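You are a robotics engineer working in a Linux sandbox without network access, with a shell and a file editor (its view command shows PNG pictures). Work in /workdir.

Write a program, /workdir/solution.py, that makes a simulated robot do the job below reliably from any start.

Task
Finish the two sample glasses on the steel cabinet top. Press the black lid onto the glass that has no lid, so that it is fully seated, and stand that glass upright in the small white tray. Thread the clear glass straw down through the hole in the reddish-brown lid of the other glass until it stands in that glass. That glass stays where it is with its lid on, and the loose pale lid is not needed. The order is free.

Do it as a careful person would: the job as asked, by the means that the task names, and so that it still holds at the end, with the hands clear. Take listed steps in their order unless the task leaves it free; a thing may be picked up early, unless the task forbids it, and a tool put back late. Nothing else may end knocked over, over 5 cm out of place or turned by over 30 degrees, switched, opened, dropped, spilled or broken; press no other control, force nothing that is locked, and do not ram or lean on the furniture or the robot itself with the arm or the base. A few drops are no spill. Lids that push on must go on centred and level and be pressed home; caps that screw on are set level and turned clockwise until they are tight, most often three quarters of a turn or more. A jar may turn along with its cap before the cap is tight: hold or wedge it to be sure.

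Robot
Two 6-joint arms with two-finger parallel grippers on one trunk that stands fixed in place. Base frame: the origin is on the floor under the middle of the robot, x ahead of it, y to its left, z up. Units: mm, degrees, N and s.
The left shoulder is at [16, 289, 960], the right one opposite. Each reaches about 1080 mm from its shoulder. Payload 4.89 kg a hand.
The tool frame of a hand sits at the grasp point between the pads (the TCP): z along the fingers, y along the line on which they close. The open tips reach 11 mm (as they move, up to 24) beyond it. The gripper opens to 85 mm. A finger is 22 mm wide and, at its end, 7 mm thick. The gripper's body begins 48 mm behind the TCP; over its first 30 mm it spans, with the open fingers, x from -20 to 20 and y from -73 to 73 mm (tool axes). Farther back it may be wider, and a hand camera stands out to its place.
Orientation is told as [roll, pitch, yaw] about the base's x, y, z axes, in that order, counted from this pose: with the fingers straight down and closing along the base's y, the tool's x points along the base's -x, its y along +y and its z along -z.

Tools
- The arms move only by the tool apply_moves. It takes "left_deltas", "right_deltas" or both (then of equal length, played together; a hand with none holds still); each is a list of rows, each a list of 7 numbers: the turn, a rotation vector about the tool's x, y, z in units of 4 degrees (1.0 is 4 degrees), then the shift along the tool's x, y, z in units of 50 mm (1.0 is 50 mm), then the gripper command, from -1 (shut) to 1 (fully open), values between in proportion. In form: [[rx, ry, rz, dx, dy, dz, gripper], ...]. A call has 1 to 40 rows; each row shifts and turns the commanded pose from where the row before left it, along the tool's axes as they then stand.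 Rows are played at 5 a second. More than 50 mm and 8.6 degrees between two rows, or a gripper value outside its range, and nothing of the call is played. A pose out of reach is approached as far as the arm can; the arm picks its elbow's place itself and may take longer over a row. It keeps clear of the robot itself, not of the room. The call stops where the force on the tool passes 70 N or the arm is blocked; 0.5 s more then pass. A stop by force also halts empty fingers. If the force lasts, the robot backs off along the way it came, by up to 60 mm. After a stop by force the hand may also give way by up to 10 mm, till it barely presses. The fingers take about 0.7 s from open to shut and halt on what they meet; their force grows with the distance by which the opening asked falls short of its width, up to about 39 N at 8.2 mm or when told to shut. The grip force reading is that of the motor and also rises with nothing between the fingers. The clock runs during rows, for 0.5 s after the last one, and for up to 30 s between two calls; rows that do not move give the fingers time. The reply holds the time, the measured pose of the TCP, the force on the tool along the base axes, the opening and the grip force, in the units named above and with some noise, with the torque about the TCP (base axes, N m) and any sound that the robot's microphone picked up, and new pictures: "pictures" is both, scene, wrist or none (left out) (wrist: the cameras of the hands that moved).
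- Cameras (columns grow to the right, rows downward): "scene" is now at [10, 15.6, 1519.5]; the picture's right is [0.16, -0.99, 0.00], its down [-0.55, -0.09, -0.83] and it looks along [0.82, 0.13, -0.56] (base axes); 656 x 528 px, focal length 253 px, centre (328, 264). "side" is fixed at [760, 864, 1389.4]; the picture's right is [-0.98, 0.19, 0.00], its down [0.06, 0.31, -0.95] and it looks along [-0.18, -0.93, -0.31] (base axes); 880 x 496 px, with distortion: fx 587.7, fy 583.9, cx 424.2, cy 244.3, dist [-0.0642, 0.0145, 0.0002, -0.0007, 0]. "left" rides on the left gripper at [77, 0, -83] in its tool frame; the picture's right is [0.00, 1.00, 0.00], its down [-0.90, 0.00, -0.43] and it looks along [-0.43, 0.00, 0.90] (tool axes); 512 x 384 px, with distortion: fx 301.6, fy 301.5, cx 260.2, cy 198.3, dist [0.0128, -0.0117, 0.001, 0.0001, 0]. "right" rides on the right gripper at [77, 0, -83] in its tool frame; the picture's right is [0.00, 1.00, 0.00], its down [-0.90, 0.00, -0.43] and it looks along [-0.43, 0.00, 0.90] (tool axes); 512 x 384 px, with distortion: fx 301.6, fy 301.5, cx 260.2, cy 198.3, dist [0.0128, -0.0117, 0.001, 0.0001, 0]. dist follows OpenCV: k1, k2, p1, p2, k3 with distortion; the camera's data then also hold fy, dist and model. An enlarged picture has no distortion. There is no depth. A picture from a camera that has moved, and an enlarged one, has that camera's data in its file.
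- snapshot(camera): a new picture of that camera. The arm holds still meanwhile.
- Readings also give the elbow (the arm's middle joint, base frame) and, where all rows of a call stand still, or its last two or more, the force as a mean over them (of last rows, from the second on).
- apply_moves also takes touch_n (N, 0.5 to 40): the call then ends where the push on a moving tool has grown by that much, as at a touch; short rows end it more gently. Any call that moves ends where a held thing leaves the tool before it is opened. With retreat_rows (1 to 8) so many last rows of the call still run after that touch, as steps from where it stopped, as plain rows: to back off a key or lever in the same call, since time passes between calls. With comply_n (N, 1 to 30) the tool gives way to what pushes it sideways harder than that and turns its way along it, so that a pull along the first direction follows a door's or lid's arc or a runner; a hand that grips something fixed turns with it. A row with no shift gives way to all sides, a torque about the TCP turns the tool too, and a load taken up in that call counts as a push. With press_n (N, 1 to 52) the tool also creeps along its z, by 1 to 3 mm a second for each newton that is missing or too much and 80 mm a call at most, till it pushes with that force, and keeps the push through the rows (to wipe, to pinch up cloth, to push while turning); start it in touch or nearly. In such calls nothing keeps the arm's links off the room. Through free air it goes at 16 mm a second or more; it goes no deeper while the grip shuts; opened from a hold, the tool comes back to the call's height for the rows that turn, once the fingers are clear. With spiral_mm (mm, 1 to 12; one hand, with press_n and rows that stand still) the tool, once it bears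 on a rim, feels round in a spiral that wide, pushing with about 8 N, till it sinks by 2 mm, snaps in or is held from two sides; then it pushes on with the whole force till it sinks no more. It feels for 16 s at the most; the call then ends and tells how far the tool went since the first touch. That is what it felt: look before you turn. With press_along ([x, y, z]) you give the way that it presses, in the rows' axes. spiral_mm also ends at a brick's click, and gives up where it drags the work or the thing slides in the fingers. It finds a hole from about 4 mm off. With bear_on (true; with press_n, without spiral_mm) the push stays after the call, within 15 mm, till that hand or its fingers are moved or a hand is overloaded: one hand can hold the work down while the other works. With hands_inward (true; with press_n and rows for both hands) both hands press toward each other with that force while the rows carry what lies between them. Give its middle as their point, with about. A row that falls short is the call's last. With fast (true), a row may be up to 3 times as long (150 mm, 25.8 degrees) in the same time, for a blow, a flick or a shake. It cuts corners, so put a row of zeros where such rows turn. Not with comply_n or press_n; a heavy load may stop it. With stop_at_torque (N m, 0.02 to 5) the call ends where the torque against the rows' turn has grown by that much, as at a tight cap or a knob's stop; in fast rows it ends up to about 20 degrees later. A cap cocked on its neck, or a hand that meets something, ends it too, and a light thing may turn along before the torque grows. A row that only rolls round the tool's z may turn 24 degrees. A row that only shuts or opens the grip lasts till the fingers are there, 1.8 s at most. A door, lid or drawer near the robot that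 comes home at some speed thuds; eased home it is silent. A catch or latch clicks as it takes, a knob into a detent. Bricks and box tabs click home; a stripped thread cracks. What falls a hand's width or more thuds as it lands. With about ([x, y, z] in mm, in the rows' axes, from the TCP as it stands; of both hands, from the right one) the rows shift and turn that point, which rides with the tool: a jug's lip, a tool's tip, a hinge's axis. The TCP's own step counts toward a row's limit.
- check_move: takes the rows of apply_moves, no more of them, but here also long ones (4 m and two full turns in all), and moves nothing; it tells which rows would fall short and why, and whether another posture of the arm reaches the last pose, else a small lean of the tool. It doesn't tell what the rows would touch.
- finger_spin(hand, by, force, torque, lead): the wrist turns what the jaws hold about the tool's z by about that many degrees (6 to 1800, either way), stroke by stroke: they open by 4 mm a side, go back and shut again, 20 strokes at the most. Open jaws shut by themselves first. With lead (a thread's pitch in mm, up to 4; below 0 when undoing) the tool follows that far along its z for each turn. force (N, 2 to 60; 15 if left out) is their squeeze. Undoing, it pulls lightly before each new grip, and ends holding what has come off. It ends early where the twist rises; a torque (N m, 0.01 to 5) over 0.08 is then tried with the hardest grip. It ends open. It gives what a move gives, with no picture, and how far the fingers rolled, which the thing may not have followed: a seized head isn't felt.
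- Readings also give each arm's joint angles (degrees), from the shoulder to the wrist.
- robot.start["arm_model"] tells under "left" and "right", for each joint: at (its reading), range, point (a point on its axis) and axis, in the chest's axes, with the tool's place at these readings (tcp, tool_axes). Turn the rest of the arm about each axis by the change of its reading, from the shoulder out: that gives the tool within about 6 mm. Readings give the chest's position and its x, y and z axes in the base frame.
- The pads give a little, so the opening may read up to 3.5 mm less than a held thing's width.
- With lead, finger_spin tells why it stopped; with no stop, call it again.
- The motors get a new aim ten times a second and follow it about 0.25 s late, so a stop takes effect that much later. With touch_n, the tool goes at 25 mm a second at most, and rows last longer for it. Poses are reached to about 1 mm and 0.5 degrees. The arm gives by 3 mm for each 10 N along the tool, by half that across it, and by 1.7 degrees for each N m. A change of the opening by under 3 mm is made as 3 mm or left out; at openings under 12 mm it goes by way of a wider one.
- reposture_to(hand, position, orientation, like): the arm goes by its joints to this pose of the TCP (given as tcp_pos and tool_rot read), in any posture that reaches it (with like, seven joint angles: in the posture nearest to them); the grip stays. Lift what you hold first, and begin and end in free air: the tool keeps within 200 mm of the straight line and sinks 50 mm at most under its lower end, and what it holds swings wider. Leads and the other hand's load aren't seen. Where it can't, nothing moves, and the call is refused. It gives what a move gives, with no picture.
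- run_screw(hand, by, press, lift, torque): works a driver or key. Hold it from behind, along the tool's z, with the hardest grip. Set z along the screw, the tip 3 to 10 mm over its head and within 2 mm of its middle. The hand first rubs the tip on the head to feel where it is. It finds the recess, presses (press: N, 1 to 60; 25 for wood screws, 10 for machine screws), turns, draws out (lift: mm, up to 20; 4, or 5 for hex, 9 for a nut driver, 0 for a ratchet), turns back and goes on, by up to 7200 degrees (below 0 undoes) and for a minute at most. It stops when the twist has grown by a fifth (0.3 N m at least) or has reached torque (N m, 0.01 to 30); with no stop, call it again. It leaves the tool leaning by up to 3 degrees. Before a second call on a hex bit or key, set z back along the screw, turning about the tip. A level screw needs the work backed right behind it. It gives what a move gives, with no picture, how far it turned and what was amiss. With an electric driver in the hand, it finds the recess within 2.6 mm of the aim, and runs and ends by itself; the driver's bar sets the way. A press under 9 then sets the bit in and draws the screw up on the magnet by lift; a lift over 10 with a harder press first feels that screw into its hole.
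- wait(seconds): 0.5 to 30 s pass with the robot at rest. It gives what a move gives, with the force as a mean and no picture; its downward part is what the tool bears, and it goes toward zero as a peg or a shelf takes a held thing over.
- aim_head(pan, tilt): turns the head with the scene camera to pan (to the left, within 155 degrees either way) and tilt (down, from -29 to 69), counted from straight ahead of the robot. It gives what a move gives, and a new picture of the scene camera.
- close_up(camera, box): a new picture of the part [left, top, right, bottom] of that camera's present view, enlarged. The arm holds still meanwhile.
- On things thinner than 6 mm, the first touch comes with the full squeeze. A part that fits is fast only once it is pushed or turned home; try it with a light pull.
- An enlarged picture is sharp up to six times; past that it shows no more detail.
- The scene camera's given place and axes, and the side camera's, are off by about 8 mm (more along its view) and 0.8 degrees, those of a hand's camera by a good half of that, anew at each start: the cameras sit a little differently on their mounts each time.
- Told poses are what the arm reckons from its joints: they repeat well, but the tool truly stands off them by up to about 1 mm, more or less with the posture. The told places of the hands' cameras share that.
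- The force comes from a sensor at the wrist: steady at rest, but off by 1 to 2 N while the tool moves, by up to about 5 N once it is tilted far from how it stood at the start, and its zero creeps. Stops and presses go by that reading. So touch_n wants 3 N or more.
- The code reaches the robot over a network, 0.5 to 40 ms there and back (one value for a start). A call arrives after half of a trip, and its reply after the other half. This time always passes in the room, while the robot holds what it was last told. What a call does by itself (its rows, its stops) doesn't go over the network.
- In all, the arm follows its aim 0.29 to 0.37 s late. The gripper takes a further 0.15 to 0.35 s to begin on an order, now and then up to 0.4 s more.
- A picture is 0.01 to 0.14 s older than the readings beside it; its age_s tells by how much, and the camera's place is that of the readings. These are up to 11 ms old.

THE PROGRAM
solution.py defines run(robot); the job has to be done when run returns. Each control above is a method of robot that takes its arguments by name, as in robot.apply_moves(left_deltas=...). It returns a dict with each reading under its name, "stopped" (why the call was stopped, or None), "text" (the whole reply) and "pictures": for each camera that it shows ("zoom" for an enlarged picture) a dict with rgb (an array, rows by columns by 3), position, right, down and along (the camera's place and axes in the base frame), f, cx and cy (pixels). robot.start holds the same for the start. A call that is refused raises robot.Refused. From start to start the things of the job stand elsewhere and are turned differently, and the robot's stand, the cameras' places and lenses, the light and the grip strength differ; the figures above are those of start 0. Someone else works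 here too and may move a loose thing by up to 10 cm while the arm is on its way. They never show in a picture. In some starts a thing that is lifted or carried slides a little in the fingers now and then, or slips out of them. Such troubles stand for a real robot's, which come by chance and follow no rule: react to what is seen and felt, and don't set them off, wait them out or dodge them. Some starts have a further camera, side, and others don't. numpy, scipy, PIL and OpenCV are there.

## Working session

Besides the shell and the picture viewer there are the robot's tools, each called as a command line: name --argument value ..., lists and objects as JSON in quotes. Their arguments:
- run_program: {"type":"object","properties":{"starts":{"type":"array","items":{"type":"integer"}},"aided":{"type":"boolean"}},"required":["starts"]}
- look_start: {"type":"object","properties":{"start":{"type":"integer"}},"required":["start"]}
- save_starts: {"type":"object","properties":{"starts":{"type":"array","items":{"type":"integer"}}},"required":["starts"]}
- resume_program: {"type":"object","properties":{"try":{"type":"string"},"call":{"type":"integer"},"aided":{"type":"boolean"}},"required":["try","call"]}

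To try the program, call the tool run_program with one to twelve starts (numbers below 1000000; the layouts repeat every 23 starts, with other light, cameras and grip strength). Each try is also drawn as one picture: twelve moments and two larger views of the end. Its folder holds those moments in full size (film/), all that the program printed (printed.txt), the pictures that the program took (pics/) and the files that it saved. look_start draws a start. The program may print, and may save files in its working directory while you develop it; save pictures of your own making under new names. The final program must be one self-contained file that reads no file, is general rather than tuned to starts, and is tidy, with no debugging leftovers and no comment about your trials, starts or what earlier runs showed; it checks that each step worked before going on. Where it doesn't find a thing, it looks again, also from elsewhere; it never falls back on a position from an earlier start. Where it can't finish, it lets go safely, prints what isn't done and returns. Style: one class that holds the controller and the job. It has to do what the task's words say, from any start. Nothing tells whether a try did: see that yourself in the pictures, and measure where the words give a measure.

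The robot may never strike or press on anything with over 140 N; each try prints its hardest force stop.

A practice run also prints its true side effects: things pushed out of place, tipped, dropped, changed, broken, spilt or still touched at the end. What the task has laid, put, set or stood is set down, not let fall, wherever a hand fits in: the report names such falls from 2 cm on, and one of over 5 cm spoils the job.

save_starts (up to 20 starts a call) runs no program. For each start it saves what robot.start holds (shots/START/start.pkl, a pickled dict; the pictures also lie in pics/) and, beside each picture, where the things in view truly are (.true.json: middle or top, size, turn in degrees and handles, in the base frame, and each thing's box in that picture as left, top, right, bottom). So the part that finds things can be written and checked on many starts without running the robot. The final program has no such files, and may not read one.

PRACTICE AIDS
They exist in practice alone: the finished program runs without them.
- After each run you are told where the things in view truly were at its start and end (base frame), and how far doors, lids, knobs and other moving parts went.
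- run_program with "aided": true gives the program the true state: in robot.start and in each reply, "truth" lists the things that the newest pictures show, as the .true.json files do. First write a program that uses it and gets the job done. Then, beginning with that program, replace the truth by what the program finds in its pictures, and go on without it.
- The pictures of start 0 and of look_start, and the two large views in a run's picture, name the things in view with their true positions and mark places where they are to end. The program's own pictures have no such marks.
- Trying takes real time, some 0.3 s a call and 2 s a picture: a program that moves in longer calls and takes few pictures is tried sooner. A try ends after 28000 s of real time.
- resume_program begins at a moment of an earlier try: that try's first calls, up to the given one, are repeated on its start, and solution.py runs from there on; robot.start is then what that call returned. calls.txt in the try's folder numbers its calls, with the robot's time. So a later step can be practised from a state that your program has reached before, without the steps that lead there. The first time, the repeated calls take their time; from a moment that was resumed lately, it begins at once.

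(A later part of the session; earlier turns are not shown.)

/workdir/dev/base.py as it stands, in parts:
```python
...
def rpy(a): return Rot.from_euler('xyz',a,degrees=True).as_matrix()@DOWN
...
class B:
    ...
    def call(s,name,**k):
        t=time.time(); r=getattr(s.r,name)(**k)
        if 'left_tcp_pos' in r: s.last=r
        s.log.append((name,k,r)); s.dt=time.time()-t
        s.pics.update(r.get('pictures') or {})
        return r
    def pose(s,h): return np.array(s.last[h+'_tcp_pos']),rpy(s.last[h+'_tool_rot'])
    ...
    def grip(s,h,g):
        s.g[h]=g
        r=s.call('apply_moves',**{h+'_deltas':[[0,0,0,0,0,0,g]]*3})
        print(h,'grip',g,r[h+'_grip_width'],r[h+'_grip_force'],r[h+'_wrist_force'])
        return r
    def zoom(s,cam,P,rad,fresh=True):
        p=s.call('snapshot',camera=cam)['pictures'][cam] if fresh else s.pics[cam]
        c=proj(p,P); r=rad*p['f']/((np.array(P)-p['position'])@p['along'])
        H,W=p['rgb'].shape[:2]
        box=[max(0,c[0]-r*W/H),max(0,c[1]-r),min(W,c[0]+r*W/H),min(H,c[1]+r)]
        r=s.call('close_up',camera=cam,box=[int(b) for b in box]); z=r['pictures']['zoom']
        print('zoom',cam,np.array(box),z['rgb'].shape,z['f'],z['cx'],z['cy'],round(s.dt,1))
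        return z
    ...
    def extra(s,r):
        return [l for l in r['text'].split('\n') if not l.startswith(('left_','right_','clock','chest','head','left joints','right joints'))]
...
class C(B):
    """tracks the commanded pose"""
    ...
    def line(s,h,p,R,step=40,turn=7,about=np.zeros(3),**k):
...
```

run_program --starts '[31,54]' --aided true

```text
start 31: the program ran to its end; ended at 90 s after 91 calls; force stops 0; side effects: lidded glass/cap came off; lidded glass is still touched; lidded glass/cap is still touched; picture: runs/025_start31/film.png
truly, at the start (base frame, mm): drinking glass middle [447.0, 127.0, 985.0], turned 84.0 degrees; white weighing tray top [595.0, 222.0, 913.0], turned 132.0 degrees; glass straw middle [682.0, -226.0, 915.0], turned -3.0 degrees; dark-lidded drinking glass middle [600.0, 50.0, 985.0], turned 148.0 degrees; dark bamboo lid middle [600.0, 50.0, 1058.0], turned 148.0 degrees; weighing tray middle [595.0, 222.0, 917.0], turned 132.0 degrees; black plastic lid middle [460.0, -35.0, 927.0], turned -45.0 degrees
truly, at the end (base frame, mm): drinking glass middle [447.0, 127.0, 985.0], turned 84.0 degrees; white weighing tray top [595.0, 222.0, 913.0], turned 132.0 degrees; glass straw middle [682.0, -226.0, 915.0], turned -3.0 degrees; dark-lidded drinking glass middle [601.0, 50.0, 985.0], turned 147.0 degrees; dark bamboo lid middle [602.0, 50.0, 1066.0], turned 145.0 degrees; black plastic lid middle [460.0, -35.0, 927.0], turned -45.0 degrees; weighing tray middle [595.0, 222.0, 917.0], turned 132.0 degrees; top supply cabinet drawer middle [618.0, 89.0, 779.0], slid to 0.0 (shut 0.0, open 475.0); second supply cabinet drawer middle [618.0, 89.0, 635.0], slid to 0.0 (shut 0.0,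 open 475.0); bamboo lid middle [976.0, 71.0, 919.0], turned -45.0 degrees
truly, parts that move: top supply cabinet drawer slides from 0 (shut) to 475 (open) mm: 0 at the start, 0 to 0 on the way, 0 at the end; second supply cabinet drawer slides from 0 (shut) to 475 (open) mm: 0 at the start, 0 to 0 on the way, 0 at the end
] [0.06, 0.01, -0.01] 1022.1 [] [([601.0, 50.0, 985.0], 0), ([601.0, 50.0, 1081.0], 0)]
1078 0 [600.3, 50.2, 1080.6] [0.0, -0.1, 0.0] [-0.3, 0.3, 5.0] [0.09, 0.02, 0.05] 1022.1 [] [([601.0, 50.0, 985.0], 0), ([601.0, 50.0, 1067.0], 0)]
1079 0 [600.3, 50.2, 1080.6] [0.1, -0.1, 0.0] [-0.2, 0.3, 5.0] [-0.1, 0.07, 0.0] 1022.1 [] [([601.0, 50.0, 985.0], 0), ([601.0, 50.0, 1067.0], 0)]
1080 0 [600.3, 50.3, 1080.6] [0.1, -0.1, 0.0] [-0.2, 0.3, 3.3] [0.02, 0.0, 0.02] 1022.1 [] [([601.0, 50.0, 985.0], 0), ([601.0, 50.0, 1067.0], 0)]
1078.5 1 [600.2, 50.2, 1080.2] [0.8, -0.1, 0.0] [-0.9, -0.3, 4.4] [-0.02, -0.03, 0.0] 1022.1 [] [([601.0, 50.0, 985.0], 0), ([601.0, 50.0, 1066.0], 2)]
1078.5 2 [599.8, 50.1, 1080.0] [1.8, -0.1, 0.0] [0.0, 0.0, 3.5] [-0.02, -0.1, 0.01] 1022.1 [] [([601.0, 50.0, 985.0], 0), ([601.0, 50.0, 1066.0], 4)]
1078.5 3 [599.5, 49.9, 1079.6] [2.8, 0.0, 0.0] [-0.7, 0.2, 3.4] [0.01, -0.02, 0.02] 1022.1 [] [([601.0, 50.0, 985.0], 0), ([601.0, 50.0, 1065.0], 6)]
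1078.5 4 [599.8, 49.3, 1079.4] [3.9, 0.0, 0.0] [-2.6, 1.1, 3.7] [-0.09, -0.02, 0.02] 1022.2 [] [([601.0, 50.0, 985.0], 0), ([601.0, 50.0, 1065.0], 8)]
1078.5 6 [599.6, 48.9, 1079.1] [5.7, 0.1, 0.1] [-3.2, -0.1, 2.7] [-0.07, -0.06, 0.03] 1022.2 [] [([601.0, 50.0, 985.0], 0), ([601.0, 50.0, 1065.0], 11)]
1078.5 8 [599.2, 48.0, 1079.5] [7.8, -0.1, 0.2] [-3.1, -0.1, 3.1] [0.01, -0.01, 0.03] 1022.2 [] [([601.0, 50.0, 985.0], 0), ([601.0, 50.0, 1066.0], 13)]
1078.5 10 [599.7, 47.9, 1080.1] [9.9, 0.2, 0.2] [-2.4, 0.8, 3.8] [-0.05, 0.1, 0.01] 1022.2 [] [([601.0, 50.0, 985.0], 0), ([601.0, 50.0, 1066.0], 14)]
1078.5 6 [600.1, 48.8, 1078.9] [6.2, 0.3, 0.1] [-2.2, 0.8, 1.8] [0.02, 0.02, -0.01] 1022.2 [] [([601.0, 50.0, 985.0], 0), ([601.0, 50.0, 1065.0], 12)]
1078.5 3 [599.5, 49.6, 1079.5] [3.3, -0.1, 0.1] [-0.7, -0.3, 2.0] [0.15, -0.05, 0.01] 1022.2 [] [([601.0, 50.0, 985.0], 0), ([601.0, 50.0, 1065.0], 11)]
1078.5 0 [600.0, 50.1, 1080.5] [0.3, -0.2, 0.1] [-0.2, 0.1, 2.5] [0.09, 0.02, 0.03] 1022.2 [] [([601.0, 50.0, 985.0], 0), ([601.0, 50.0, 1066.0], 11)]
1076 0 [600.0, 50.1, 1080.4] [0.4, -0.3, 0.1] [-0.9, -0.9, 7.5] [0.22, -0.05, 0.03] 1022.2 [] [([601.0, 50.0, 985.0], 0), ([601.0, 50.0, 1066.0], 11)]
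1074 0 [599.9, 50.2, 1079.7] [0.3, -0.4, 0.1] [-0.8, -1.0, 10.6] [0.17, -0.01, 0.06] 1022.2 [] [([601.0, 50.0, 985.0], 0), ([601.0, 50.0, 1066.0], 11)]
1072 0 [599.9, 49.9, 1079.2] [0.1, -0.4, 0.1] [-1.9, -0.4, 13.1] [0.09, -0.09, 0.04] 1022.1 [] [([601.0, 50.0, 985.0], 0), ([602.0, 50.0, 1066.0], 12)]

start 54: the program ran to its end; ended at 65 s after 64 calls; force stops 0; side effects: lidded glass/cap came off; lidded glass is still touched; lidded glass/cap is still touched; picture: runs/025_start54/film.png
truly, at the start (base frame, mm): drinking glass middle [447.0, 127.0, 985.0], turned 84.0 degrees; white weighing tray top [595.0, 222.0, 913.0], turned 132.0 degrees; glass straw middle [682.0, -226.0, 915.0], turned -3.0 degrees; dark-lidded drinking glass middle [600.0, 50.0, 985.0], turned 148.0 degrees; dark bamboo lid middle [600.0, 50.0, 1058.0], turned 148.0 degrees; black plastic lid middle [460.0, -35.0, 927.0], turned -45.0 degrees
truly, at the end (base frame, mm): drinking glass middle [447.0, 127.0, 985.0], turned 84.0 degrees; white weighing tray top [595.0, 222.0, 913.0], turned 132.0 degrees; glass straw middle [682.0, -226.0, 915.0], turned -3.0 degrees; dark-lidded drinking glass middle [600.0, 51.0, 985.0], turned 148.0 degrees; dark bamboo lid middle [600.0, 50.0, 1064.0], turned 148.0 degrees; black plastic lid middle [460.0, -35.0, 927.0], turned -45.0 degrees; weighing tray middle [595.0, 222.0, 917.0], turned 132.0 degrees; top supply cabinet drawer middle [618.0, 89.0, 779.0], slid to 0.0 (shut 0.0, open 475.0); second supply cabinet drawer middle [618.0, 89.0, 635.0], slid to 0.0 (shut 0.0, open 475.0); bamboo lid middle [976.0, 71.0, 919.0], turned -45.0 degrees
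truly, parts that move: top supply cabinet drawer slides from 0 (shut) to 475 (open) mm: 0 at the start, 0 to 0 on the way, 0 at the end; second supply cabinet drawer slides from 0 (shut) to 475 (open) mm: 0 at the start, 0 to 0 on the way, 0 at the end
, 0.0, -4.0] [-0.01, 0.06, 0.01] 1021.8 ['heard: pop'] [([600.0, 51.0, 985.0], 0), ([600.0, 51.0, 1062.0], 0)]
1078 0 [599.8, 50.9, 1076.9] [0.1, 0.0, 0.1] [0.1, -0.3, -4.1] [0.03, 0.07, 0.01] 1021.9 [] [([600.0, 51.0, 985.0], 0), ([600.0, 51.0, 1063.0], 0)]
1079 0 [599.7, 50.9, 1077.7] [0.1, 0.0, 0.1] [0.2, -0.2, -4.4] [0.03, 0.08, 0.0] 1021.9 [] [([600.0, 51.0, 985.0], 0), ([600.0, 51.0, 1064.0], 0)]
1080 0 [599.6, 50.8, 1078.4] [0.1, 0.0, 0.1] [0.0, 0.1, -4.5] [-0.02, 0.06, 0.01] 1022.1 [] [([600.0, 51.0, 986.0], 0), ([600.0, 51.0, 1065.0], 0)]
1078.5 1 [599.7, 50.7, 1078.3] [1.1, 0.1, 0.1] [0.2, -0.1, -0.5] [-0.02, 0.02, 0.0] 1021.4 [] [([600.0, 51.0, 985.0], 0), ([600.0, 51.0, 1064.0], 1)]
1078.5 2 [599.7, 50.4, 1078.2] [2.1, 0.1, 0.1] [0.4, 0.0, -0.9] [-0.1, 0.05, -0.01] 1021.4 [] [([600.0, 51.0, 985.0], 0), ([600.0, 51.0, 1064.0], 2)]
1078.5 3 [599.8, 50.1, 1078.3] [3.1, 0.2, 0.1] [0.1, -0.3, -0.5] [-0.08, 0.0, 0.01] 1021.4 [] [([600.0, 51.0, 985.0], 0), ([600.0, 51.0, 1064.0], 3)]
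1078.5 4 [599.7, 49.4, 1078.1] [4.0, 0.0, 0.1] [0.5, 0.7, -0.4] [-0.08, 0.04, 0.01] 1021.4 [] [([600.0, 51.0, 985.0], 0), ([600.0, 50.0, 1064.0], 4)]
1078.5 6 [599.8, 49.0, 1078.2] [6.0, 0.2, 0.1] [0.4, 0.3, 0.2] [0.0, 0.02, 0.0] 1021.4 [] [([600.0, 51.0, 985.0], 0), ([600.0, 50.0, 1064.0], 6)]
1078.5 8 [599.6, 48.2, 1078.4] [8.0, 0.0, 0.1] [0.2, 0.5, 0.2] [-0.04, 0.0, 0.0] 1021.4 [] [([600.0, 51.0, 985.0], 0), ([600.0, 50.0, 1064.0], 8)]
1078.5 10 [599.6, 47.7, 1078.5] [10.0, 0.1, 0.1] [0.6, 0.9, 0.6] [-0.04, -0.02, 0.01] 1021.4 [] [([600.0, 51.0, 985.0], 0), ([600.0, 50.0, 1065.0], 10)]
1078.5 6 [599.7, 49.0, 1079.0] [6.0, -0.1, 0.1] [-0.4, 0.3, 0.4] [0.02, -0.02, 0.0] 1021.4 [] [([600.0, 51.0, 985.0], 0), ([600.0, 50.0, 1065.0], 6)]
1078.5 3 [599.7, 49.5, 1079.2] [3.2, 0.1, 0.1] [-0.3, 1.1, 2.1] [-0.03, 0.03, 0.0] 1021.4 [] [([600.0, 51.0, 985.0], 0), ([600.0, 50.0, 1065.0], 3)]
1078.5 0 [599.6, 50.9, 1080.2] [0.1, -0.3, 0.0] [-0.1, 0.0, 4.6] [0.11, -0.01, 0.0] 1021.4 [] [([600.0, 51.0, 985.0], 0), ([600.0, 51.0, 1066.0], 1)]
1076 0 [599.4, 50.9, 1079.8] [0.2, -0.4, 0.0] [-0.4, 0.1, 8.1] [0.17, -0.05, 0.0] 1021.4 [] [([600.0, 51.0, 985.0], 0), ([600.0, 51.0, 1066.0], 2)]
1074 0 [599.2, 50.9, 1078.8] [0.3, -0.4, 0.1] [-1.5, -0.2, 11.2] [0.27, -0.07, 0.02] 1021.4 [] [([600.0, 51.0, 985.0], 0), ([600.0, 51.0, 1065.0], 4)]
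1072 0 [599.0, 50.7, 1077.4] [-0.5, -0.4, 0.0] [-0.9, 1.6, 11.7] [-0.23, 0.04, -0.03] 1021.4 [] [([600.0, 51.0, 985.0], 0), ([600.0, 50.0, 1064.0], 7)]
```

```bash
cd /workdir; for d in $(ls -d runs/*|tail -2); do echo $d; head -12 $d/printed.txt; done
```

```text
runs/025_start31
1073 0 [600.0, 50.5, 1072.2] [0.1, 0.0, 0.0] [-0.3, 0.4, -2.1] [-0.03, -0.03, 0.01] 1022.3 [] [([601.0, 50.0, 985.0], 0), ([601.0, 50.0, 1058.0], 0)]
1075 0 [600.0, 50.3, 1073.5] [0.1, 0.0, 0.0] [-0.3, 0.0, -5.7] [0.0, 0.02, 0.01] 1023.8 [] [([601.0, 50.0, 987.0], 0), ([601.0, 50.0, 1059.0], 0)]
1077 0 [600.1, 50.3, 1076.0] [0.1, 0.0, 0.0] [-0.2, 0.1, -3.0] [-0.01, 0.01, 0.01] 1022.3 [] [([601.0, 50.0, 985.0], 0), ([601.0, 50.0, 1062.0], 0)]
1079 0 [600.2, 50.4, 1078.0] [0.1, 0.0, 0.0] [-0.1, -0.2, -4.4] [0.02, 0.04, 0.0] 1023.2 [] [([601.0, 50.0, 986.0], 0), ([601.0, 50.0, 1064.0], 0)]
1081 0 [599.9, 50.1, 1079.6] [0.1, 0.0, 0.0] [0.1, 0.2, -4.5] [-0.02, 0.07, 0.0] 1023.2 [] [([601.0, 50.0, 986.0], 0), ([601.0, 50.0, 1065.0], 0)]
1083 0 [600.4, 50.3, 1083.0] [0.0, -0.1, 0.0] [0.1, -0.3, -0.9] [0.05, 0.03, 0.0] 1022.1 [] [([601.0, 50.0, 985.0], 0), ([601.0, 50.0, 1069.0], 0)]
1085 0 [600.1, 50.0, 1085.2] [0.1, 0.0, 0.0] [0.2, 0.5, -0.6] [-0.06, 0.03, 0.0] 1022.1 [] [([601.0, 50.0, 985.0], 0), ([601.0, 50.0, 1071.0], 0)]
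1087 0 [600.3, 50.2, 1087.0] [0.1, 0.0, 0.0] [0.0, -0.2, -0.7] [0.04, 0.0, 0.0] 1022.1 [] [([601.0, 50.0, 985.0], 0), ([601.0, 50.0, 1073.0], 0)]
1089 0 [600.2, 50.2, 1088.9] [0.1, 0.0, 0.0] [-0.5, 0.2, -0.8] [-0.02, -0.06, 0.01] 1022.1 [] [([601.0, 50.0, 985.0], 0), ([601.0, 50.0, 1075.0], 0)]
1091 0 [600.0, 50.1, 1090.9] [0.1, 0.0, 0.0] [0.1, -0.1, -0.7] [0.02, 0.02, 0.0] 1022.1 [] [([601.0, 50.0, 985.0], 0), ([601.0, 50.0, 1077.0], 0)]
1093 0 [600.2, 50.2, 1093.0] [0.1, 0.0, 0.0] [-0.6, 0.1, -0.3] [-0.01, -0.09, -0.01] 1022.1 [] [([601.0, 50.0, 985.0], 0), ([601.0, 50.0, 1079.0], 0)]
1095 0 [600.1, 50.2, 1095.0] [0.1, 0.0, 0.0] [0.0, -0.3, -0.5] [0.06, 0.01, -0.01] 1022.1 [] [([601.0, 50.0, 985.0], 0), ([601.0, 50.0, 1081.0], 0)]
runs/025_start54
1073 0 [599.6, 50.7, 1072.0] [0.1, 0.0, 0.1] [-0.5, 0.4, -2.4] [-0.02, -0.04, 0.01] 1021.8 [] [([600.0, 51.0, 985.0], 0), ([600.0, 51.0, 1058.0], 0)]
1075 0 [599.6, 50.7, 1073.4] [0.1, -0.1, 0.1] [-0.3, -0.2, -5.5] [0.02, 0.01, 0.02] 1023.0 [] [([600.0, 51.0, 986.0], 0), ([600.0, 51.0, 1059.0], 0)]
1077 0 [599.7, 50.8, 1076.1] [0.1, 0.0, 0.1] [0.1, 0.0, -4.0] [-0.01, 0.06, 0.01] 1021.8 ['heard: pop'] [([600.0, 51.0, 985.0], 0), ([600.0, 51.0, 1062.0], 0)]
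1078 0 [599.8, 50.9, 1076.9] [0.1, 0.0, 0.1] [0.1, -0.3, -4.1] [0.03, 0.07, 0.01] 1021.9 [] [([600.0, 51.0, 985.0], 0), ([600.0, 51.0, 1063.0], 0)]
1079 0 [599.7, 50.9, 1077.7] [0.1, 0.0, 0.1] [0.2, -0.2, -4.4] [0.03, 0.08, 0.0] 1021.9 [] [([600.0, 51.0, 985.0], 0), ([600.0, 51.0, 1064.0], 0)]
1080 0 [599.6, 50.8, 1078.4] [0.1, 0.0, 0.1] [0.0, 0.1, -4.5] [-0.02, 0.06, 0.01] 1022.1 [] [([600.0, 51.0, 986.0], 0), ([600.0, 51.0, 1065.0], 0)]
1078.5 1 [599.7, 50.7, 1078.3] [1.1, 0.1, 0.1] [0.2, -0.1, -0.5] [-0.02, 0.02, 0.0] 1021.4 [] [([600.0, 51.0, 985.0], 0), ([600.0, 51.0, 1064.0], 1)]
1078.5 2 [599.7, 50.4, 1078.2] [2.1, 0.1, 0.1] [0.4, 0.0, -0.9] [-0.1, 0.05, -0.01] 1021.4 [] [([600.0, 51.0, 985.0], 0), ([600.0, 51.0, 1064.0], 2)]
1078.5 3 [599.8, 50.1, 1078.3] [3.1, 0.2, 0.1] [0.1, -0.3, -0.5] [-0.08, 0.0, 0.01] 1021.4 [] [([600.0, 51.0, 985.0], 0), ([600.0, 51.0, 1064.0], 3)]
1078.5 4 [599.7, 49.4, 1078.1] [4.0, 0.0, 0.1] [0.5, 0.7, -0.4] [-0.08, 0.04, 0.01] 1021.4 [] [([600.0, 51.0, 985.0], 0), ([600.0, 50.0, 1064.0], 4)]
1078.5 6 [599.8, 49.0, 1078.2] [6.0, 0.2, 0.1] [0.4, 0.3, 0.2] [0.0, 0.02, 0.0] 1021.4 [] [([600.0, 51.0, 985.0], 0), ([600.0, 50.0, 1064.0], 6)]
1078.5 8 [599.6, 48.2, 1078.4] [8.0, 0.0, 0.1] [0.2, 0.5, 0.2] [-0.04, 0.0, 0.0] 1021.4 [] [([600.0, 51.0, 985.0], 0), ([600.0, 50.0, 1064.0], 8)]
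```

```bash
cd /workdir; sed -n 40,48p runs/025_start54/calls.txt; cat > dev/e1.py <<'EOF'
import io,contextlib
def run(robot):
    b=C(robot); b.g={'left':-1,'right':-1}
    G=np.array([600,51,0.]); a=np.array([0,0,18.])
    Rk=rpy([10,0,0]); b.cmd['left']=(G+[0,1,1078.5-18]-Rk@a,Rk)
    print(b.pose('left')[0],b.cmd['left'][0])
    N=('dark bamboo lid','dark-lidded drinking glass')
    def q(f,*a,**k):
        with contextlib.redirect_stdout(io.StringIO()): return f(*a,**k)
    def t():
        r=b.call('snapshot',camera='left')
        return [(t.get('centre'),t.get('tilt')) for t in r.get('truth',[]) if t['name'] in N]
    def mv(z,roll=0,dy=0):
        Rk=rpy([roll,0,0])
        r0=q(b.line,'left',G+[0,1+dy,z-18]-Rk@a,Rk,step=1,turn=1,about=a); r=q(b.still,'left',4)
        p,Rm=b.pose('left')
        print(z,roll,dy,p+Rm@[0,0,21.5],r['left_tool_rot'],r['left_wrist_force'],r['left_wrist_torque'],r['right_tcp_pos'],b.extra(r0),t())
        return r0
    b.call('close_up',camera='scene',box=[280,230,380,310])
    mv(1078.5,10,-2); mv(1078.5,10,-4)
    for roll in (8,6,4,3,2,1,0,-1): mv(1078.5,roll,-4)
    for z in (1076,1074,1072): mv(z,0,-2)
EOF
cat dev/base.py dev/e1.py > solution.py
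```

```text
40 43.1 s snapshot
41 44.2 s apply_moves
42 45.6 s apply_moves
43 45.7 s snapshot
44 46.7 s apply_moves
45 48.2 s apply_moves
46 48.2 s snapshot
47 49.7 s apply_moves
48 51.2 s apply_moves
```

resume_program --try "runs/025_start54" --call 45 --aided true

```text
start 54: the program ran to its end; ended at 81 s after 40 calls; force stops 0; side effects: lidded glass is still touched; lidded glass/cap is still touched; picture: runs/026_start54/film.png
truly, at the start (base frame, mm): drinking glass middle [447.0, 127.0, 985.0], turned 84.0 degrees; white weighing tray top [595.0, 222.0, 913.0], turned 132.0 degrees; glass straw middle [682.0, -226.0, 915.0], turned -3.0 degrees; dark-lidded drinking glass middle [600.0, 50.0, 985.0], turned 148.0 degrees; dark bamboo lid middle [600.0, 50.0, 1058.0], turned 148.0 degrees; black plastic lid middle [460.0, -35.0, 927.0], turned -45.0 degrees
truly, at the end (base frame, mm): drinking glass middle [447.0, 127.0, 985.0], turned 84.0 degrees; white weighing tray top [595.0, 222.0, 913.0], turned 132.0 degrees; glass straw middle [682.0, -226.0, 915.0], turned -3.0 degrees; dark-lidded drinking glass middle [600.0, 49.0, 985.0], turned 148.0 degrees; dark bamboo lid middle [600.0, 49.0, 1060.0], turned 148.0 degrees; black plastic lid middle [460.0, -35.0, 927.0], turned -45.0 degrees; weighing tray middle [595.0, 222.0, 917.0], turned 132.0 degrees; top supply cabinet drawer middle [618.0, 89.0, 779.0], slid to 0.0 (shut 0.0, open 475.0); second supply cabinet drawer middle [618.0, 89.0, 635.0], slid to 0.0 (shut 0.0, open 475.0); bamboo lid middle [976.0, 71.0, 919.0], turned -45.0 degrees
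truly, parts that move: top supply cabinet drawer slides from 0 (shut) to 475 (open) mm: 0 at the start, 0 to 0 on the way, 0 at the end; second supply cabinet drawer slides from 0 (shut) to 475 (open) mm: 0 at the start, 0 to 0 on the way, 0 at the end
[ 599.8   48.  1078.4] [ 600.     48.87 1078.23]
1078.5 10 -2 [ 599.76   50.41 1057.34] [10.2, 0.1, 0.1] [1.0, 3.0, 0.9] [0.04, 0.02, 0.02] [596.0, 46.0, 1021.5] [] [([600.0, 50.0, 985.0], 0), ([600.0, 49.0, 1065.0], 10)]
1078.5 10 -4 [ 599.56   49.24 1057.35] [10.3, 0.1, 0.1] [2.0, 5.7, 1.4] [0.09, 0.05, 0.03] [596.2, 44.9, 1021.6] [] [([600.0, 49.0, 985.0], 0), ([600.0, 48.0, 1065.0], 10)]
1078.5 8 -4 [ 600.03   48.7  1057.23] [8.3, -0.1, 0.2] [0.3, 6.3, 1.5] [0.1, -0.05, 0.02] [596.7, 44.5, 1021.5] [] [([600.0, 49.0, 985.0], 0), ([600.0, 48.0, 1065.0], 8)]
1078.5 6 -4 [ 599.96   48.68 1057.12] [6.1, 0.1, 0.1] [-0.2, 5.9, 0.7] [0.1, 0.04, 0.02] [596.7, 44.5, 1021.6] [] [([600.0, 49.0, 985.0], 0), ([600.0, 48.0, 1065.0], 6)]
1078.5 4 -4 [ 599.73   48.96 1057.17] [4.7, -0.1, 0.2] [0.4, 5.4, 1.1] [0.14, 0.02, 0.01] [596.6, 44.8, 1021.5] [] [([600.0, 49.0, 985.0], 0), ([600.0, 48.0, 1065.0], 5)]
1078.5 3 -4 [ 599.9    48.45 1057.54] [3.6, 0.0, 0.1] [-0.2, 6.5, 1.2] [0.22, 0.0, 0.02] [596.7, 44.4, 1021.5] [] [([600.0, 48.0, 985.0], 0), ([601.0, 48.0, 1065.0], 4)]
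1078.5 2 -4 [ 599.71   48.58 1057.92] [2.6, -0.3, 0.1] [0.0, 6.0, 3.9] [0.23, -0.01, -0.01] [596.5, 44.6, 1021.5] [] [([600.0, 49.0, 985.0], 0), ([600.0, 48.0, 1065.0], 3)]
1078.5 1 -4 [ 599.4    48.23 1057.31] [1.4, 0.0, 0.2] [1.2, 6.2, 1.7] [0.11, 0.03, 0.0] [596.3, 44.4, 1021.5] [] [([600.0, 49.0, 985.0], 0), ([600.0, 48.0, 1065.0], 1)]
1078.5 0 -4 [ 599.34   48.38 1056.9 ] [0.2, -0.1, 0.0] [1.3, 6.5, 0.3] [0.03, 0.04, 0.0] [596.4, 44.6, 1021.6] [] [([600.0, 49.0, 985.0], 0), ([600.0, 48.0, 1064.0], 0)]
1078.5 -1 -4 [ 599.58   48.25 1056.6 ] [-0.4, -0.2, 0.1] [0.1, 6.1, 0.5] [0.14, 0.06, -0.01] [596.6, 44.5, 1021.6] [] [([600.0, 49.0, 985.0], 0), ([600.0, 48.0, 1064.0], 1)]
1076 0 -2 [ 599.77   49.48 1055.6 ] [0.2, -0.2, 0.2] [0.0, 2.9, 2.8] [0.02, 0.05, 0.0] [596.6, 45.4, 1021.5] [] [([600.0, 49.0, 985.0], 0), ([600.0, 49.0, 1063.0], 0)]
1074 0 -2 [ 599.67   49.38 1054.5 ] [0.2, -0.2, 0.2] [0.6, 3.5, 3.4] [0.02, 0.07, 0.0] [596.6, 45.3, 1021.5] [] [([600.0, 49.0, 985.0], 0), ([600.0, 49.0, 1062.0], 1)]
1072 0 -2 [ 599.87   49.28 1053.  ] [0.2, -0.2, 0.2] [-0.2, 3.2, 3.8] [0.07, 0.05, -0.01] [596.6, 45.3, 1021.5] [] [([600.0, 49.0, 985.0], 0), ([600.0, 49.0, 1060.0], 1)]
```

```bash
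cd /workdir; d=$(ls -d runs/*|tail -1); head -5 $d/printed.txt
```

```text
[ 599.8   48.  1078.4] [ 600.     48.87 1078.23]
1078.5 10 -2 [ 599.76   50.41 1057.34] [10.2, 0.1, 0.1] [1.0, 3.0, 0.9] [0.04, 0.02, 0.02] [596.0, 46.0, 1021.5] [] [([600.0, 50.0, 985.0], 0), ([600.0, 49.0, 1065.0], 10)]
1078.5 10 -4 [ 599.56   49.24 1057.35] [10.3, 0.1, 0.1] [2.0, 5.7, 1.4] [0.09, 0.05, 0.03] [596.2, 44.9, 1021.6] [] [([600.0, 49.0, 985.0], 0), ([600.0, 48.0, 1065.0], 10)]
1078.5 8 -4 [ 600.03   48.7  1057.23] [8.3, -0.1, 0.2] [0.3, 6.3, 1.5] [0.1, -0.05, 0.02] [596.7, 44.5, 1021.5] [] [([600.0, 49.0, 985.0], 0), ([600.0, 48.0, 1065.0], 8)]
1078.5 6 -4 [ 599.96   48.68 1057.12] [6.1, 0.1, 0.1] [-0.2, 5.9, 0.7] [0.1, 0.04, 0.02] [596.7, 44.5, 1021.6] [] [([600.0, 49.0, 985.0], 0), ([600.0, 48.0, 1065.0], 6)]
```

```bash
cd /workdir; cat > dev/e1.py <<'EOF'
import io,contextlib
def run(robot):
    b=C(robot)
    T={t['name']:t for t in robot.start['truth']}
    G=np.array(T['drinking glass']['centre'])*[1,1,0]; L=np.array(T['black plastic lid']['centre'])*[1,1,0]
    R=rpy([0,0,0])
    N=('black plastic lid','drinking glass')
    RR=rpy([0,-70,45]); ax=RR[:,2]
    def q(f,*a,**k):
        with contextlib.redirect_stdout(io.StringIO()): return f(*a,**k)
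    q(b.line,'right',[350,-330,1300],R)
    b.line('left',L+[0,1,1250],R)
    b.line('left',L+[0,1,1000],R); b.line('left',L+[0,1,938],R,step=15); b.grip('left',-1)
    b.line('left',L+[0,1,1150],R); b.line('left',G+[0,1,1200],R)
    b.line('right',G+[0,0,1130]-130*ax,RR)
    b.line('right',G+[0,0,1020]-90*ax,RR)
    b.line('right',G+[0,0,1020]-5*ax,RR,step=15)
    b.grip('right',-1)
    def t():
        r=b.call('snapshot',camera='left')
        return [(t.get('centre'),t.get('tilt')) for t in r.get('truth',[]) if t['name'] in N]
    a=np.array([0,0,27.])
    def mv(z,roll=0,dy=0,step=1,turn=1):
        Rk=rpy([roll,0,0])
        r0=q(b.line,'left',G+[0,1+dy,1059+z]-Rk@a,Rk,step=step,turn=turn,about=a); r=q(b.still,'left',4)
        p,Rm=b.pose('left')
        print(z,roll,dy,p+Rm@a-G-[0,0,1059],r['left_tool_rot'],r['left_wrist_force'],r['left_wrist_torque'],r['right_tcp_pos'],b.extra(r0),t())
        return r0
    mv(15,10,4,20,4); mv(2,10,4,2)
    for dy in (1,-2,-4): mv(2,10,dy)
    for z in (1,0,-1,-2,-3): mv(z,10,-4)
    for roll in (8,6,4,3,2,1,0,-1): mv(-3,roll,-4)
    for z in (-5,-7,-9,-11,-13,-15,-17,-19,-21): mv(z,0,-1)
    b.zoom('side',G+[0,0,1060],60)
EOF
cat dev/base.py dev/e1.py > solution.py
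```

```text
(no output)
```

run_program --starts '[8]' --aided true

```text
start 8: the program ran to its end; ended at 90 s after 94 calls; force stops 0; side effects: glass is still touched; black lid is still touched; picture: runs/027_start8/film.png
truly, at the start (base frame, mm): drinking glass middle [447.0, 127.0, 985.0], turned 84.0 degrees; white weighing tray top [595.0, 222.0, 913.0], turned 132.0 degrees; glass straw middle [682.0, -226.0, 915.0], turned -3.0 degrees; dark-lidded drinking glass middle [600.0, 50.0, 985.0], turned 148.0 degrees; dark bamboo lid middle [600.0, 50.0, 1058.0], turned 148.0 degrees; black plastic lid middle [460.0, -35.0, 927.0], turned -45.0 degrees
truly, at the end (base frame, mm): drinking glass middle [447.0, 127.0, 985.0], turned 84.0 degrees; white weighing tray top [595.0, 222.0, 913.0], turned 132.0 degrees; glass straw middle [682.0, -226.0, 915.0], turned -3.0 degrees; dark-lidded drinking glass middle [600.0, 50.0, 985.0], turned 148.0 degrees; black plastic lid middle [447.0, 126.0, 1075.0], turned -45.0 degrees; dark bamboo lid middle [600.0, 50.0, 1058.0], turned 148.0 degrees; weighing tray middle [595.0, 222.0, 917.0], turned 132.0 degrees; top supply cabinet drawer middle [618.0, 89.0, 779.0], slid to 0.0 (shut 0.0, open 475.0); second supply cabinet drawer middle [618.0, 89.0, 635.0], slid to 0.0 (shut 0.0, open 475.0)
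truly, parts that move: top supply cabinet drawer slides from 0 (shut) to 475 (open) mm: 0 at the start, 0 to 0 on the way, 0 at the end; second supply cabinet drawer slides from 0 (shut) to 475 (open) mm: 0 at the start, 0 to 0 on the way, 0 at the end
 [([447.0, 126.0, 985.0], 1), ([447.0, 124.0, 1075.0], 5)]
-3 3 -4 [ 0.24 -2.35 -0.55] [3.5, -0.1, 0.2] [-0.7, 5.6, 5.9] [0.35, 0.05, 0.0] [444.5, 122.2, 1022.3] [] [([447.0, 125.0, 985.0], 1), ([447.0, 124.0, 1075.0], 4)]
-3 2 -4 [ 0.84 -2.07 -0.38] [2.4, -0.3, 0.2] [0.4, 6.2, 5.6] [0.12, 0.19, 0.04] [444.7, 122.5, 1022.2] [] [([448.0, 126.0, 985.0], 0), ([447.0, 124.0, 1075.0], 3)]
-3 1 -4 [ 0.59 -1.84 -0.29] [1.4, -0.2, 0.2] [1.0, 5.3, 4.5] [0.28, -0.17, -0.03] [444.4, 122.5, 1022.1] [] [([447.0, 125.0, 985.0], 0), ([447.0, 125.0, 1075.0], 2)]
-3 0 -4 [ 0.69 -1.91 -0.1 ] [0.4, -0.2, 0.2] [0.2, 5.5, 5.6] [0.4, -0.22, -0.03] [444.5, 122.4, 1022.0] [] [([447.0, 125.0, 985.0], 0), ([447.0, 125.0, 1075.0], 1)]
-3 -1 -4 [ 0.2  -2.87 -0.2 ] [-1.0, 0.0, 0.2] [0.6, 1.7, 5.1] [0.04, -0.02, 0.02] [444.5, 122.8, 1021.7] [] [([447.0, 126.0, 985.0], 0), ([447.0, 124.0, 1075.0], 1)]
-5 0 -1 [ 0.74 -2.09 -0.2 ] [-0.4, -0.3, -0.1] [-0.8, -0.9, 9.3] [-0.12, -0.13, 0.01] [444.4, 123.7, 1021.6] [] [([448.0, 127.0, 985.0], 0), ([447.0, 125.0, 1075.0], 0)]
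-7 0 -1 [ 0.69 -1.69  0.  ] [-0.4, -0.4, -0.1] [0.2, -0.7, 15.4] [-0.05, 0.08, -0.04] [444.4, 123.8, 1021.6] [] [([448.0, 127.0, 985.0], 0), ([447.0, 125.0, 1075.0], 0)]
-9 0 -1 [ 0.89 -1.64  0.  ] [-0.5, -0.4, -0.1] [-1.6, -0.8, 16.6] [-0.16, -0.03, 0.03] [444.4, 123.8, 1021.6] [] [([448.0, 127.0, 985.0], 0), ([447.0, 125.0, 1075.0], 0)]
-11 0 -1 [ 0.84 -1.64  0.  ] [-0.5, -0.5, -0.1] [-0.3, -0.2, 22.3] [-0.11, 0.06, 0.08] [444.3, 123.8, 1021.6] [] [([447.0, 127.0, 985.0], 0), ([447.0, 125.0, 1075.0], 0)]
-13 0 -1 [ 0.88 -1.84 -0.9 ] [-0.5, -0.6, -0.1] [-0.7, 0.2, 25.9] [-0.13, -0.1, -0.08] [444.2, 123.7, 1021.6] [] [([447.0, 127.0, 985.0], 0), ([447.0, 126.0, 1075.0], 1)]
-15 0 -1 [ 0.78 -1.78 -2.8 ] [-0.6, -0.6, -0.1] [-0.6, -0.3, 26.1] [-0.07, -0.01, -0.11] [444.2, 123.6, 1021.6] [] [([447.0, 127.0, 985.0], 0), ([447.0, 126.0, 1075.0], 1)]
-17 0 -1 [ 0.68 -1.58 -5.  ] [-0.6, -0.6, -0.1] [-0.4, -0.1, 25.9] [-0.11, -0.01, -0.13] [444.1, 123.6, 1021.6] [] [([447.0, 127.0, 985.0], 0), ([447.0, 126.0, 1075.0], 1)]
-19 0 -1 [ 0.78 -1.78 -7.  ] [-0.6, -0.6, -0.1] [0.2, -1.0, 24.7] [-0.07, 0.05, 0.07] [444.1, 123.6, 1021.6] [] [([447.0, 127.0, 985.0], 0), ([447.0, 126.0, 1075.0], 1)]
-21 0 -1 [ 0.98 -1.68 -9.1 ] [-0.6, -0.6, -0.1] [0.7, -0.5, 25.1] [-0.06, 0.09, 0.19] [444.1, 123.6, 1021.6] [] [([447.0, 127.0, 985.0], 0), ([447.0, 126.0, 1075.0], 1)]
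zoom side [450.5  239.61 589.13 317.75] (497, 880, 3) 3447.5 -162.3 34.3 0.9
```

```bash
cd /workdir; d=$(ls -d runs/*|tail -1); cat $d/printed.txt
```

```text
left path [ 459.7  -35.6 1249.9] err [-0.3 -1.6 -0.1] 0.14 F [0.0, 0.0, -0.3] [-0.03, 0.02, -0.02] w 85.1 stop  t 3.9
left path [ 459.7  -35.2 1000.2] err [-0.3 -1.2  0.2] 0.1 F [0.0, -0.7, -0.5] [0.11, 0.01, -0.01] w 85.1 stop  t 5.9
left path [459.8 -34.8 938.3] err [-0.2 -0.8  0.3] 0.1 F [-0.4, -0.4, 0.3] [0.02, -0.06, 0.02] w 85.1 stop  t 7.5
left grip -1 74.7 30.6 [-0.5, -0.2, 0.2]
left path [ 459.4  -34.2 1150.1] err [-0.6 -0.2  0.1] 0.14 F [0.0, 0.1, -1.2] [-0.02, 0.0, -0.02] w 74.7 stop  t 11.6
left path [ 446.8  127.7 1199.4] err [-0.2 -0.3 -0.6] 0.1 F [0.1, -0.7, -0.6] [0.1, 0.03, 0.0] w 74.7 stop  t 13.2
right path [ 361.3   40.3 1173.9] err [ 0.68 -0.32 -0.56] 0.16 F [0.1, -1.0, 2.4] [-0.28, 0.17, 0.06] w 85.1 stop  t 16.5
right path [ 387.2   66.9 1050.7] err [ 0.   -0.3  -0.08] 0.24 F [-0.6, 0.0, 2.5] [-0.33, 0.15, -0.08] w 85.1 stop  t 17.9
right path [ 444.7  124.  1021.6] err [ 1.02  0.32 -0.11] 0.16 F [-0.5, -0.3, 2.6] [-0.33, 0.14, -0.06] w 85.1 stop  t 19.7
right grip -1 68.8 30.7 [-0.3, -0.4, 3.1]
15 10 4 [ 0.18  4.7  14.29] [9.8, -0.2, 0.1] [1.0, -0.2, -0.7] [0.01, 0.15, 0.02] [444.8, 123.9, 1021.7] [] [([448.0, 127.0, 985.0], 0), ([447.0, 129.0, 1090.0], 10)]
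2 10 4 [0.18 4.7  1.89] [9.8, -0.2, 0.1] [0.8, 0.3, -0.5] [-0.09, 0.15, 0.05] [444.8, 123.9, 1021.7] [] [([448.0, 127.0, 985.0], 0), ([447.0, 129.0, 1077.0], 10)]
2 10 1 [0.28 1.6  1.79] [9.8, -0.2, 0.1] [0.4, 0.1, -0.4] [-0.04, 0.08, -0.01] [444.8, 123.9, 1021.7] [] [([448.0, 127.0, 985.0], 0), ([447.0, 126.0, 1077.0], 10)]
2 10 -2 [ 0.48 -1.06  2.  ] [9.9, -0.2, 0.1] [1.0, 2.6, -0.6] [0.04, 0.08, -0.01] [444.4, 123.1, 1021.9] [] [([447.0, 126.0, 985.0], 0), ([447.0, 123.0, 1077.0], 10)]
2 10 -4 [ 0.68 -2.06  2.12] [10.1, -0.2, 0.2] [0.5, 5.4, -0.7] [0.1, 0.11, -0.01] [444.6, 122.3, 1022.2] [] [([448.0, 126.0, 985.0], 1), ([447.0, 122.0, 1077.0], 10)]
1 10 -4 [ 0.18 -2.01  1.91] [10.0, -0.2, 0.2] [1.1, 4.9, 1.1] [0.04, 0.04, -0.01] [444.4, 122.4, 1022.2] [] [([447.0, 126.0, 985.0], 1), ([447.0, 122.0, 1077.0], 10)]
0 10 -4 [ 0.48 -2.36  1.22] [10.1, -0.2, 0.2] [0.3, 6.3, 1.8] [0.06, 0.1, 0.0] [444.6, 122.0, 1022.3] [] [([448.0, 125.0, 985.0], 1), ([447.0, 122.0, 1076.0], 10)]
-1 10 -4 [ 0.48 -2.26  0.92] [10.1, -0.2, 0.2] [0.6, 6.5, 1.2] [0.05, 0.14, 0.0] [444.6, 122.0, 1022.3] [] [([448.0, 125.0, 985.0], 1), ([447.0, 122.0, 1076.0], 10)]
-2 10 -4 [ 0.23 -2.12 -0.37] [10.2, -0.1, 0.2] [0.0, 6.7, 2.5] [0.12, 0.11, -0.02] [444.4, 122.1, 1022.3] [] [([447.0, 125.0, 985.0], 1), ([447.0, 122.0, 1075.0], 10)]
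-3 10 -4 [ 0.43 -1.86 -0.58] [10.1, -0.1, 0.2] [-0.3, 6.0, 4.5] [0.07, 0.11, -0.01] [444.5, 122.3, 1022.3] [] [([447.0, 126.0, 985.0], 1), ([447.0, 122.0, 1075.0], 10)]
-3 8 -4 [ 0.29 -1.86 -0.71] [8.4, 0.0, 0.2] [-0.5, 5.7, 4.7] [0.17, 0.16, -0.01] [444.4, 122.3, 1022.3] [] [([447.0, 126.0, 985.0], 1), ([447.0, 123.0, 1075.0], 9)]
-3 6 -4 [ 0.24 -2.04 -0.53] [6.5, 0.1, 0.2] [1.1, 4.5, 4.2] [0.21, 0.17, 0.0] [444.3, 122.3, 1022.3] [] [([447.0, 126.0, 985.0], 1), ([447.0, 123.0, 1075.0], 7)]
-3 4 -4 [ 0.4  -1.94 -0.71] [4.6, 0.4, 0.2] [0.3, 5.2, 4.6] [0.11, 0.17, -0.01] [444.4, 122.4, 1022.3] [] [([447.0, 126.0, 985.0], 1), ([447.0, 124.0, 1075.0], 5)]
-3 3 -4 [ 0.24 -2.35 -0.55] [3.5, -0.1, 0.2] [-0.7, 5.6, 5.9] [0.35, 0.05, 0.0] [444.5, 122.2, 1022.3] [] [([447.0, 125.0, 985.0], 1), ([447.0, 124.0, 1075.0], 4)]
-3 2 -4 [ 0.84 -2.07 -0.38] [2.4, -0.3, 0.2] [0.4, 6.2, 5.6] [0.12, 0.19, 0.04] [444.7, 122.5, 1022.2] [] [([448.0, 126.0, 985.0], 0), ([447.0, 124.0, 1075.0], 3)]
-3 1 -4 [ 0.59 -1.84 -0.29] [1.4, -0.2, 0.2] [1.0, 5.3, 4.5] [0.28, -0.17, -0.03] [444.4, 122.5, 1022.1] [] [([447.0, 125.0, 985.0], 0), ([447.0, 125.0, 1075.0], 2)]
-3 0 -4 [ 0.69 -1.91 -0.1 ] [0.4, -0.2, 0.2] [0.2, 5.5, 5.6] [0.4, -0.22, -0.03] [444.5, 122.4, 1022.0] [] [([447.0, 125.0, 985.0], 0), ([447.0, 125.0, 1075.0], 1)]
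-3 -1 -4 [ 0.2  -2.87 -0.2 ] [-1.0, 0.0, 0.2] [0.6, 1.7, 5.1] [0.04, -0.02, 0.02] [444.5, 122.8, 1021.7] [] [([447.0, 126.0, 985.0], 0), ([447.0, 124.0, 1075.0], 1)]
-5 0 -1 [ 0.74 -2.09 -0.2 ] [-0.4, -0.3, -0.1] [-0.8, -0.9, 9.3] [-0.12, -0.13, 0.01] [444.4, 123.7, 1021.6] [] [([448.0, 127.0, 985.0], 0), ([447.0, 125.0, 1075.0], 0)]
-7 0 -1 [ 0.69 -1.69  0.  ] [-0.4, -0.4, -0.1] [0.2, -0.7, 15.4] [-0.05, 0.08, -0.04] [444.4, 123.8, 1021.6] [] [([448.0, 127.0, 985.0], 0), ([447.0, 125.0, 1075.0], 0)]
-9 0 -1 [ 0.89 -1.64  0.  ] [-0.5, -0.4, -0.1] [-1.6, -0.8, 16.6] [-0.16, -0.03, 0.03] [444.4, 123.8, 1021.6] [] [([448.0, 127.0, 985.0], 0), ([447.0, 125.0, 1075.0], 0)]
-11 0 -1 [ 0.84 -1.64  0.  ] [-0.5, -0.5, -0.1] [-0.3, -0.2, 22.3] [-0.11, 0.06, 0.08] [444.3, 123.8, 1021.6] [] [([447.0, 127.0, 985.0], 0), ([447.0, 125.0, 1075.0], 0)]
-13 0 -1 [ 0.88 -1.84 -0.9 ] [-0.5, -0.6, -0.1] [-0.7, 0.2, 25.9] [-0.13, -0.1, -0.08] [444.2, 123.7, 1021.6] [] [([447.0, 127.0, 985.0], 0), ([447.0, 126.0, 1075.0], 1)]
-15 0 -1 [ 0.78 -1.78 -2.8 ] [-0.6, -0.6, -0.1] [-0.6, -0.3, 26.1] [-0.07, -0.01, -0.11] [444.2, 123.6, 1021.6] [] [([447.0, 127.0, 985.0], 0), ([447.0, 126.0, 1075.0], 1)]
-17 0 -1 [ 0.68 -1.58 -5.  ] [-0.6, -0.6, -0.1] [-0.4, -0.1, 25.9] [-0.11, -0.01, -0.13] [444.1, 123.6, 1021.6] [] [([447.0, 127.0, 985.0], 0), ([447.0, 126.0, 1075.0], 1)]
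-19 0 -1 [ 0.78 -1.78 -7.  ] [-0.6, -0.6, -0.1] [0.2, -1.0, 24.7] [-0.07, 0.05, 0.07] [444.1, 123.6, 1021.6] [] [([447.0, 127.0, 985.0], 0), ([447.0, 126.0, 1075.0], 1)]
-21 0 -1 [ 0.98 -1.68 -9.1 ] [-0.6, -0.6, -0.1] [0.7, -0.5, 25.1] [-0.06, 0.09, 0.19] [444.1, 123.6, 1021.6] [] [([447.0, 127.0, 985.0], 0), ([447.0, 126.0, 1075.0], 1)]
zoom side [450.5  239.61 589.13 317.75] (497, 880, 3) 3447.5 -162.3 34.3 0.9
```

```bash
cd /workdir; cat > dev/e1.py <<'EOF'
import io,contextlib
def run(robot):
    b=C(robot); b.g={'left':-1,'right':-1}
    R=rpy([0,0,0]); G=np.array([600,50,0.])
    b.cmd['left']=(G+[0,0,1095],R)
    N=('dark bamboo lid','dark-lidded drinking glass')
    def q(f,*a,**k):
        with contextlib.redirect_stdout(io.StringIO()): return f(*a,**k)
    def t():
        r=b.call('snapshot',camera='left')
        return [(t.get('centre'),t.get('tilt')) for t in r.get('truth',[]) if t['name'] in N]
    a=np.array([0,0,21.3])
    def mv(z,roll=0,dy=0,step=1,turn=1):
        Rk=rpy([roll,0,0])
        r0=q(b.line,'left',G+[0,1+dy,1059+z]-Rk@a,Rk,step=step,turn=turn,about=a); r=q(b.still,'left',4)
        p,Rm=b.pose('left')
        print(z,roll,dy,p+Rm@a-G-[0,0,1059],r['left_tool_rot'],r['left_wrist_force'],r['left_wrist_torque'],r['right_tcp_pos'],b.extra(r0),t())
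        return r0
    mv(15,10,4,20,4); mv(2,10,4,2)
    for dy in (1,-2,-4): mv(2,10,dy)
    for z in (1,0,-1,-2,-3,-4,-5,-6): mv(z,10,-4)
    for roll in (8,6,4,3,2,1,0,-1): mv(-4,roll,-4)
    for z in (-5,-7,-9): mv(z,0,-1)
EOF
cat dev/base.py dev/e1.py > solution.py
```

```text
(no output)
```

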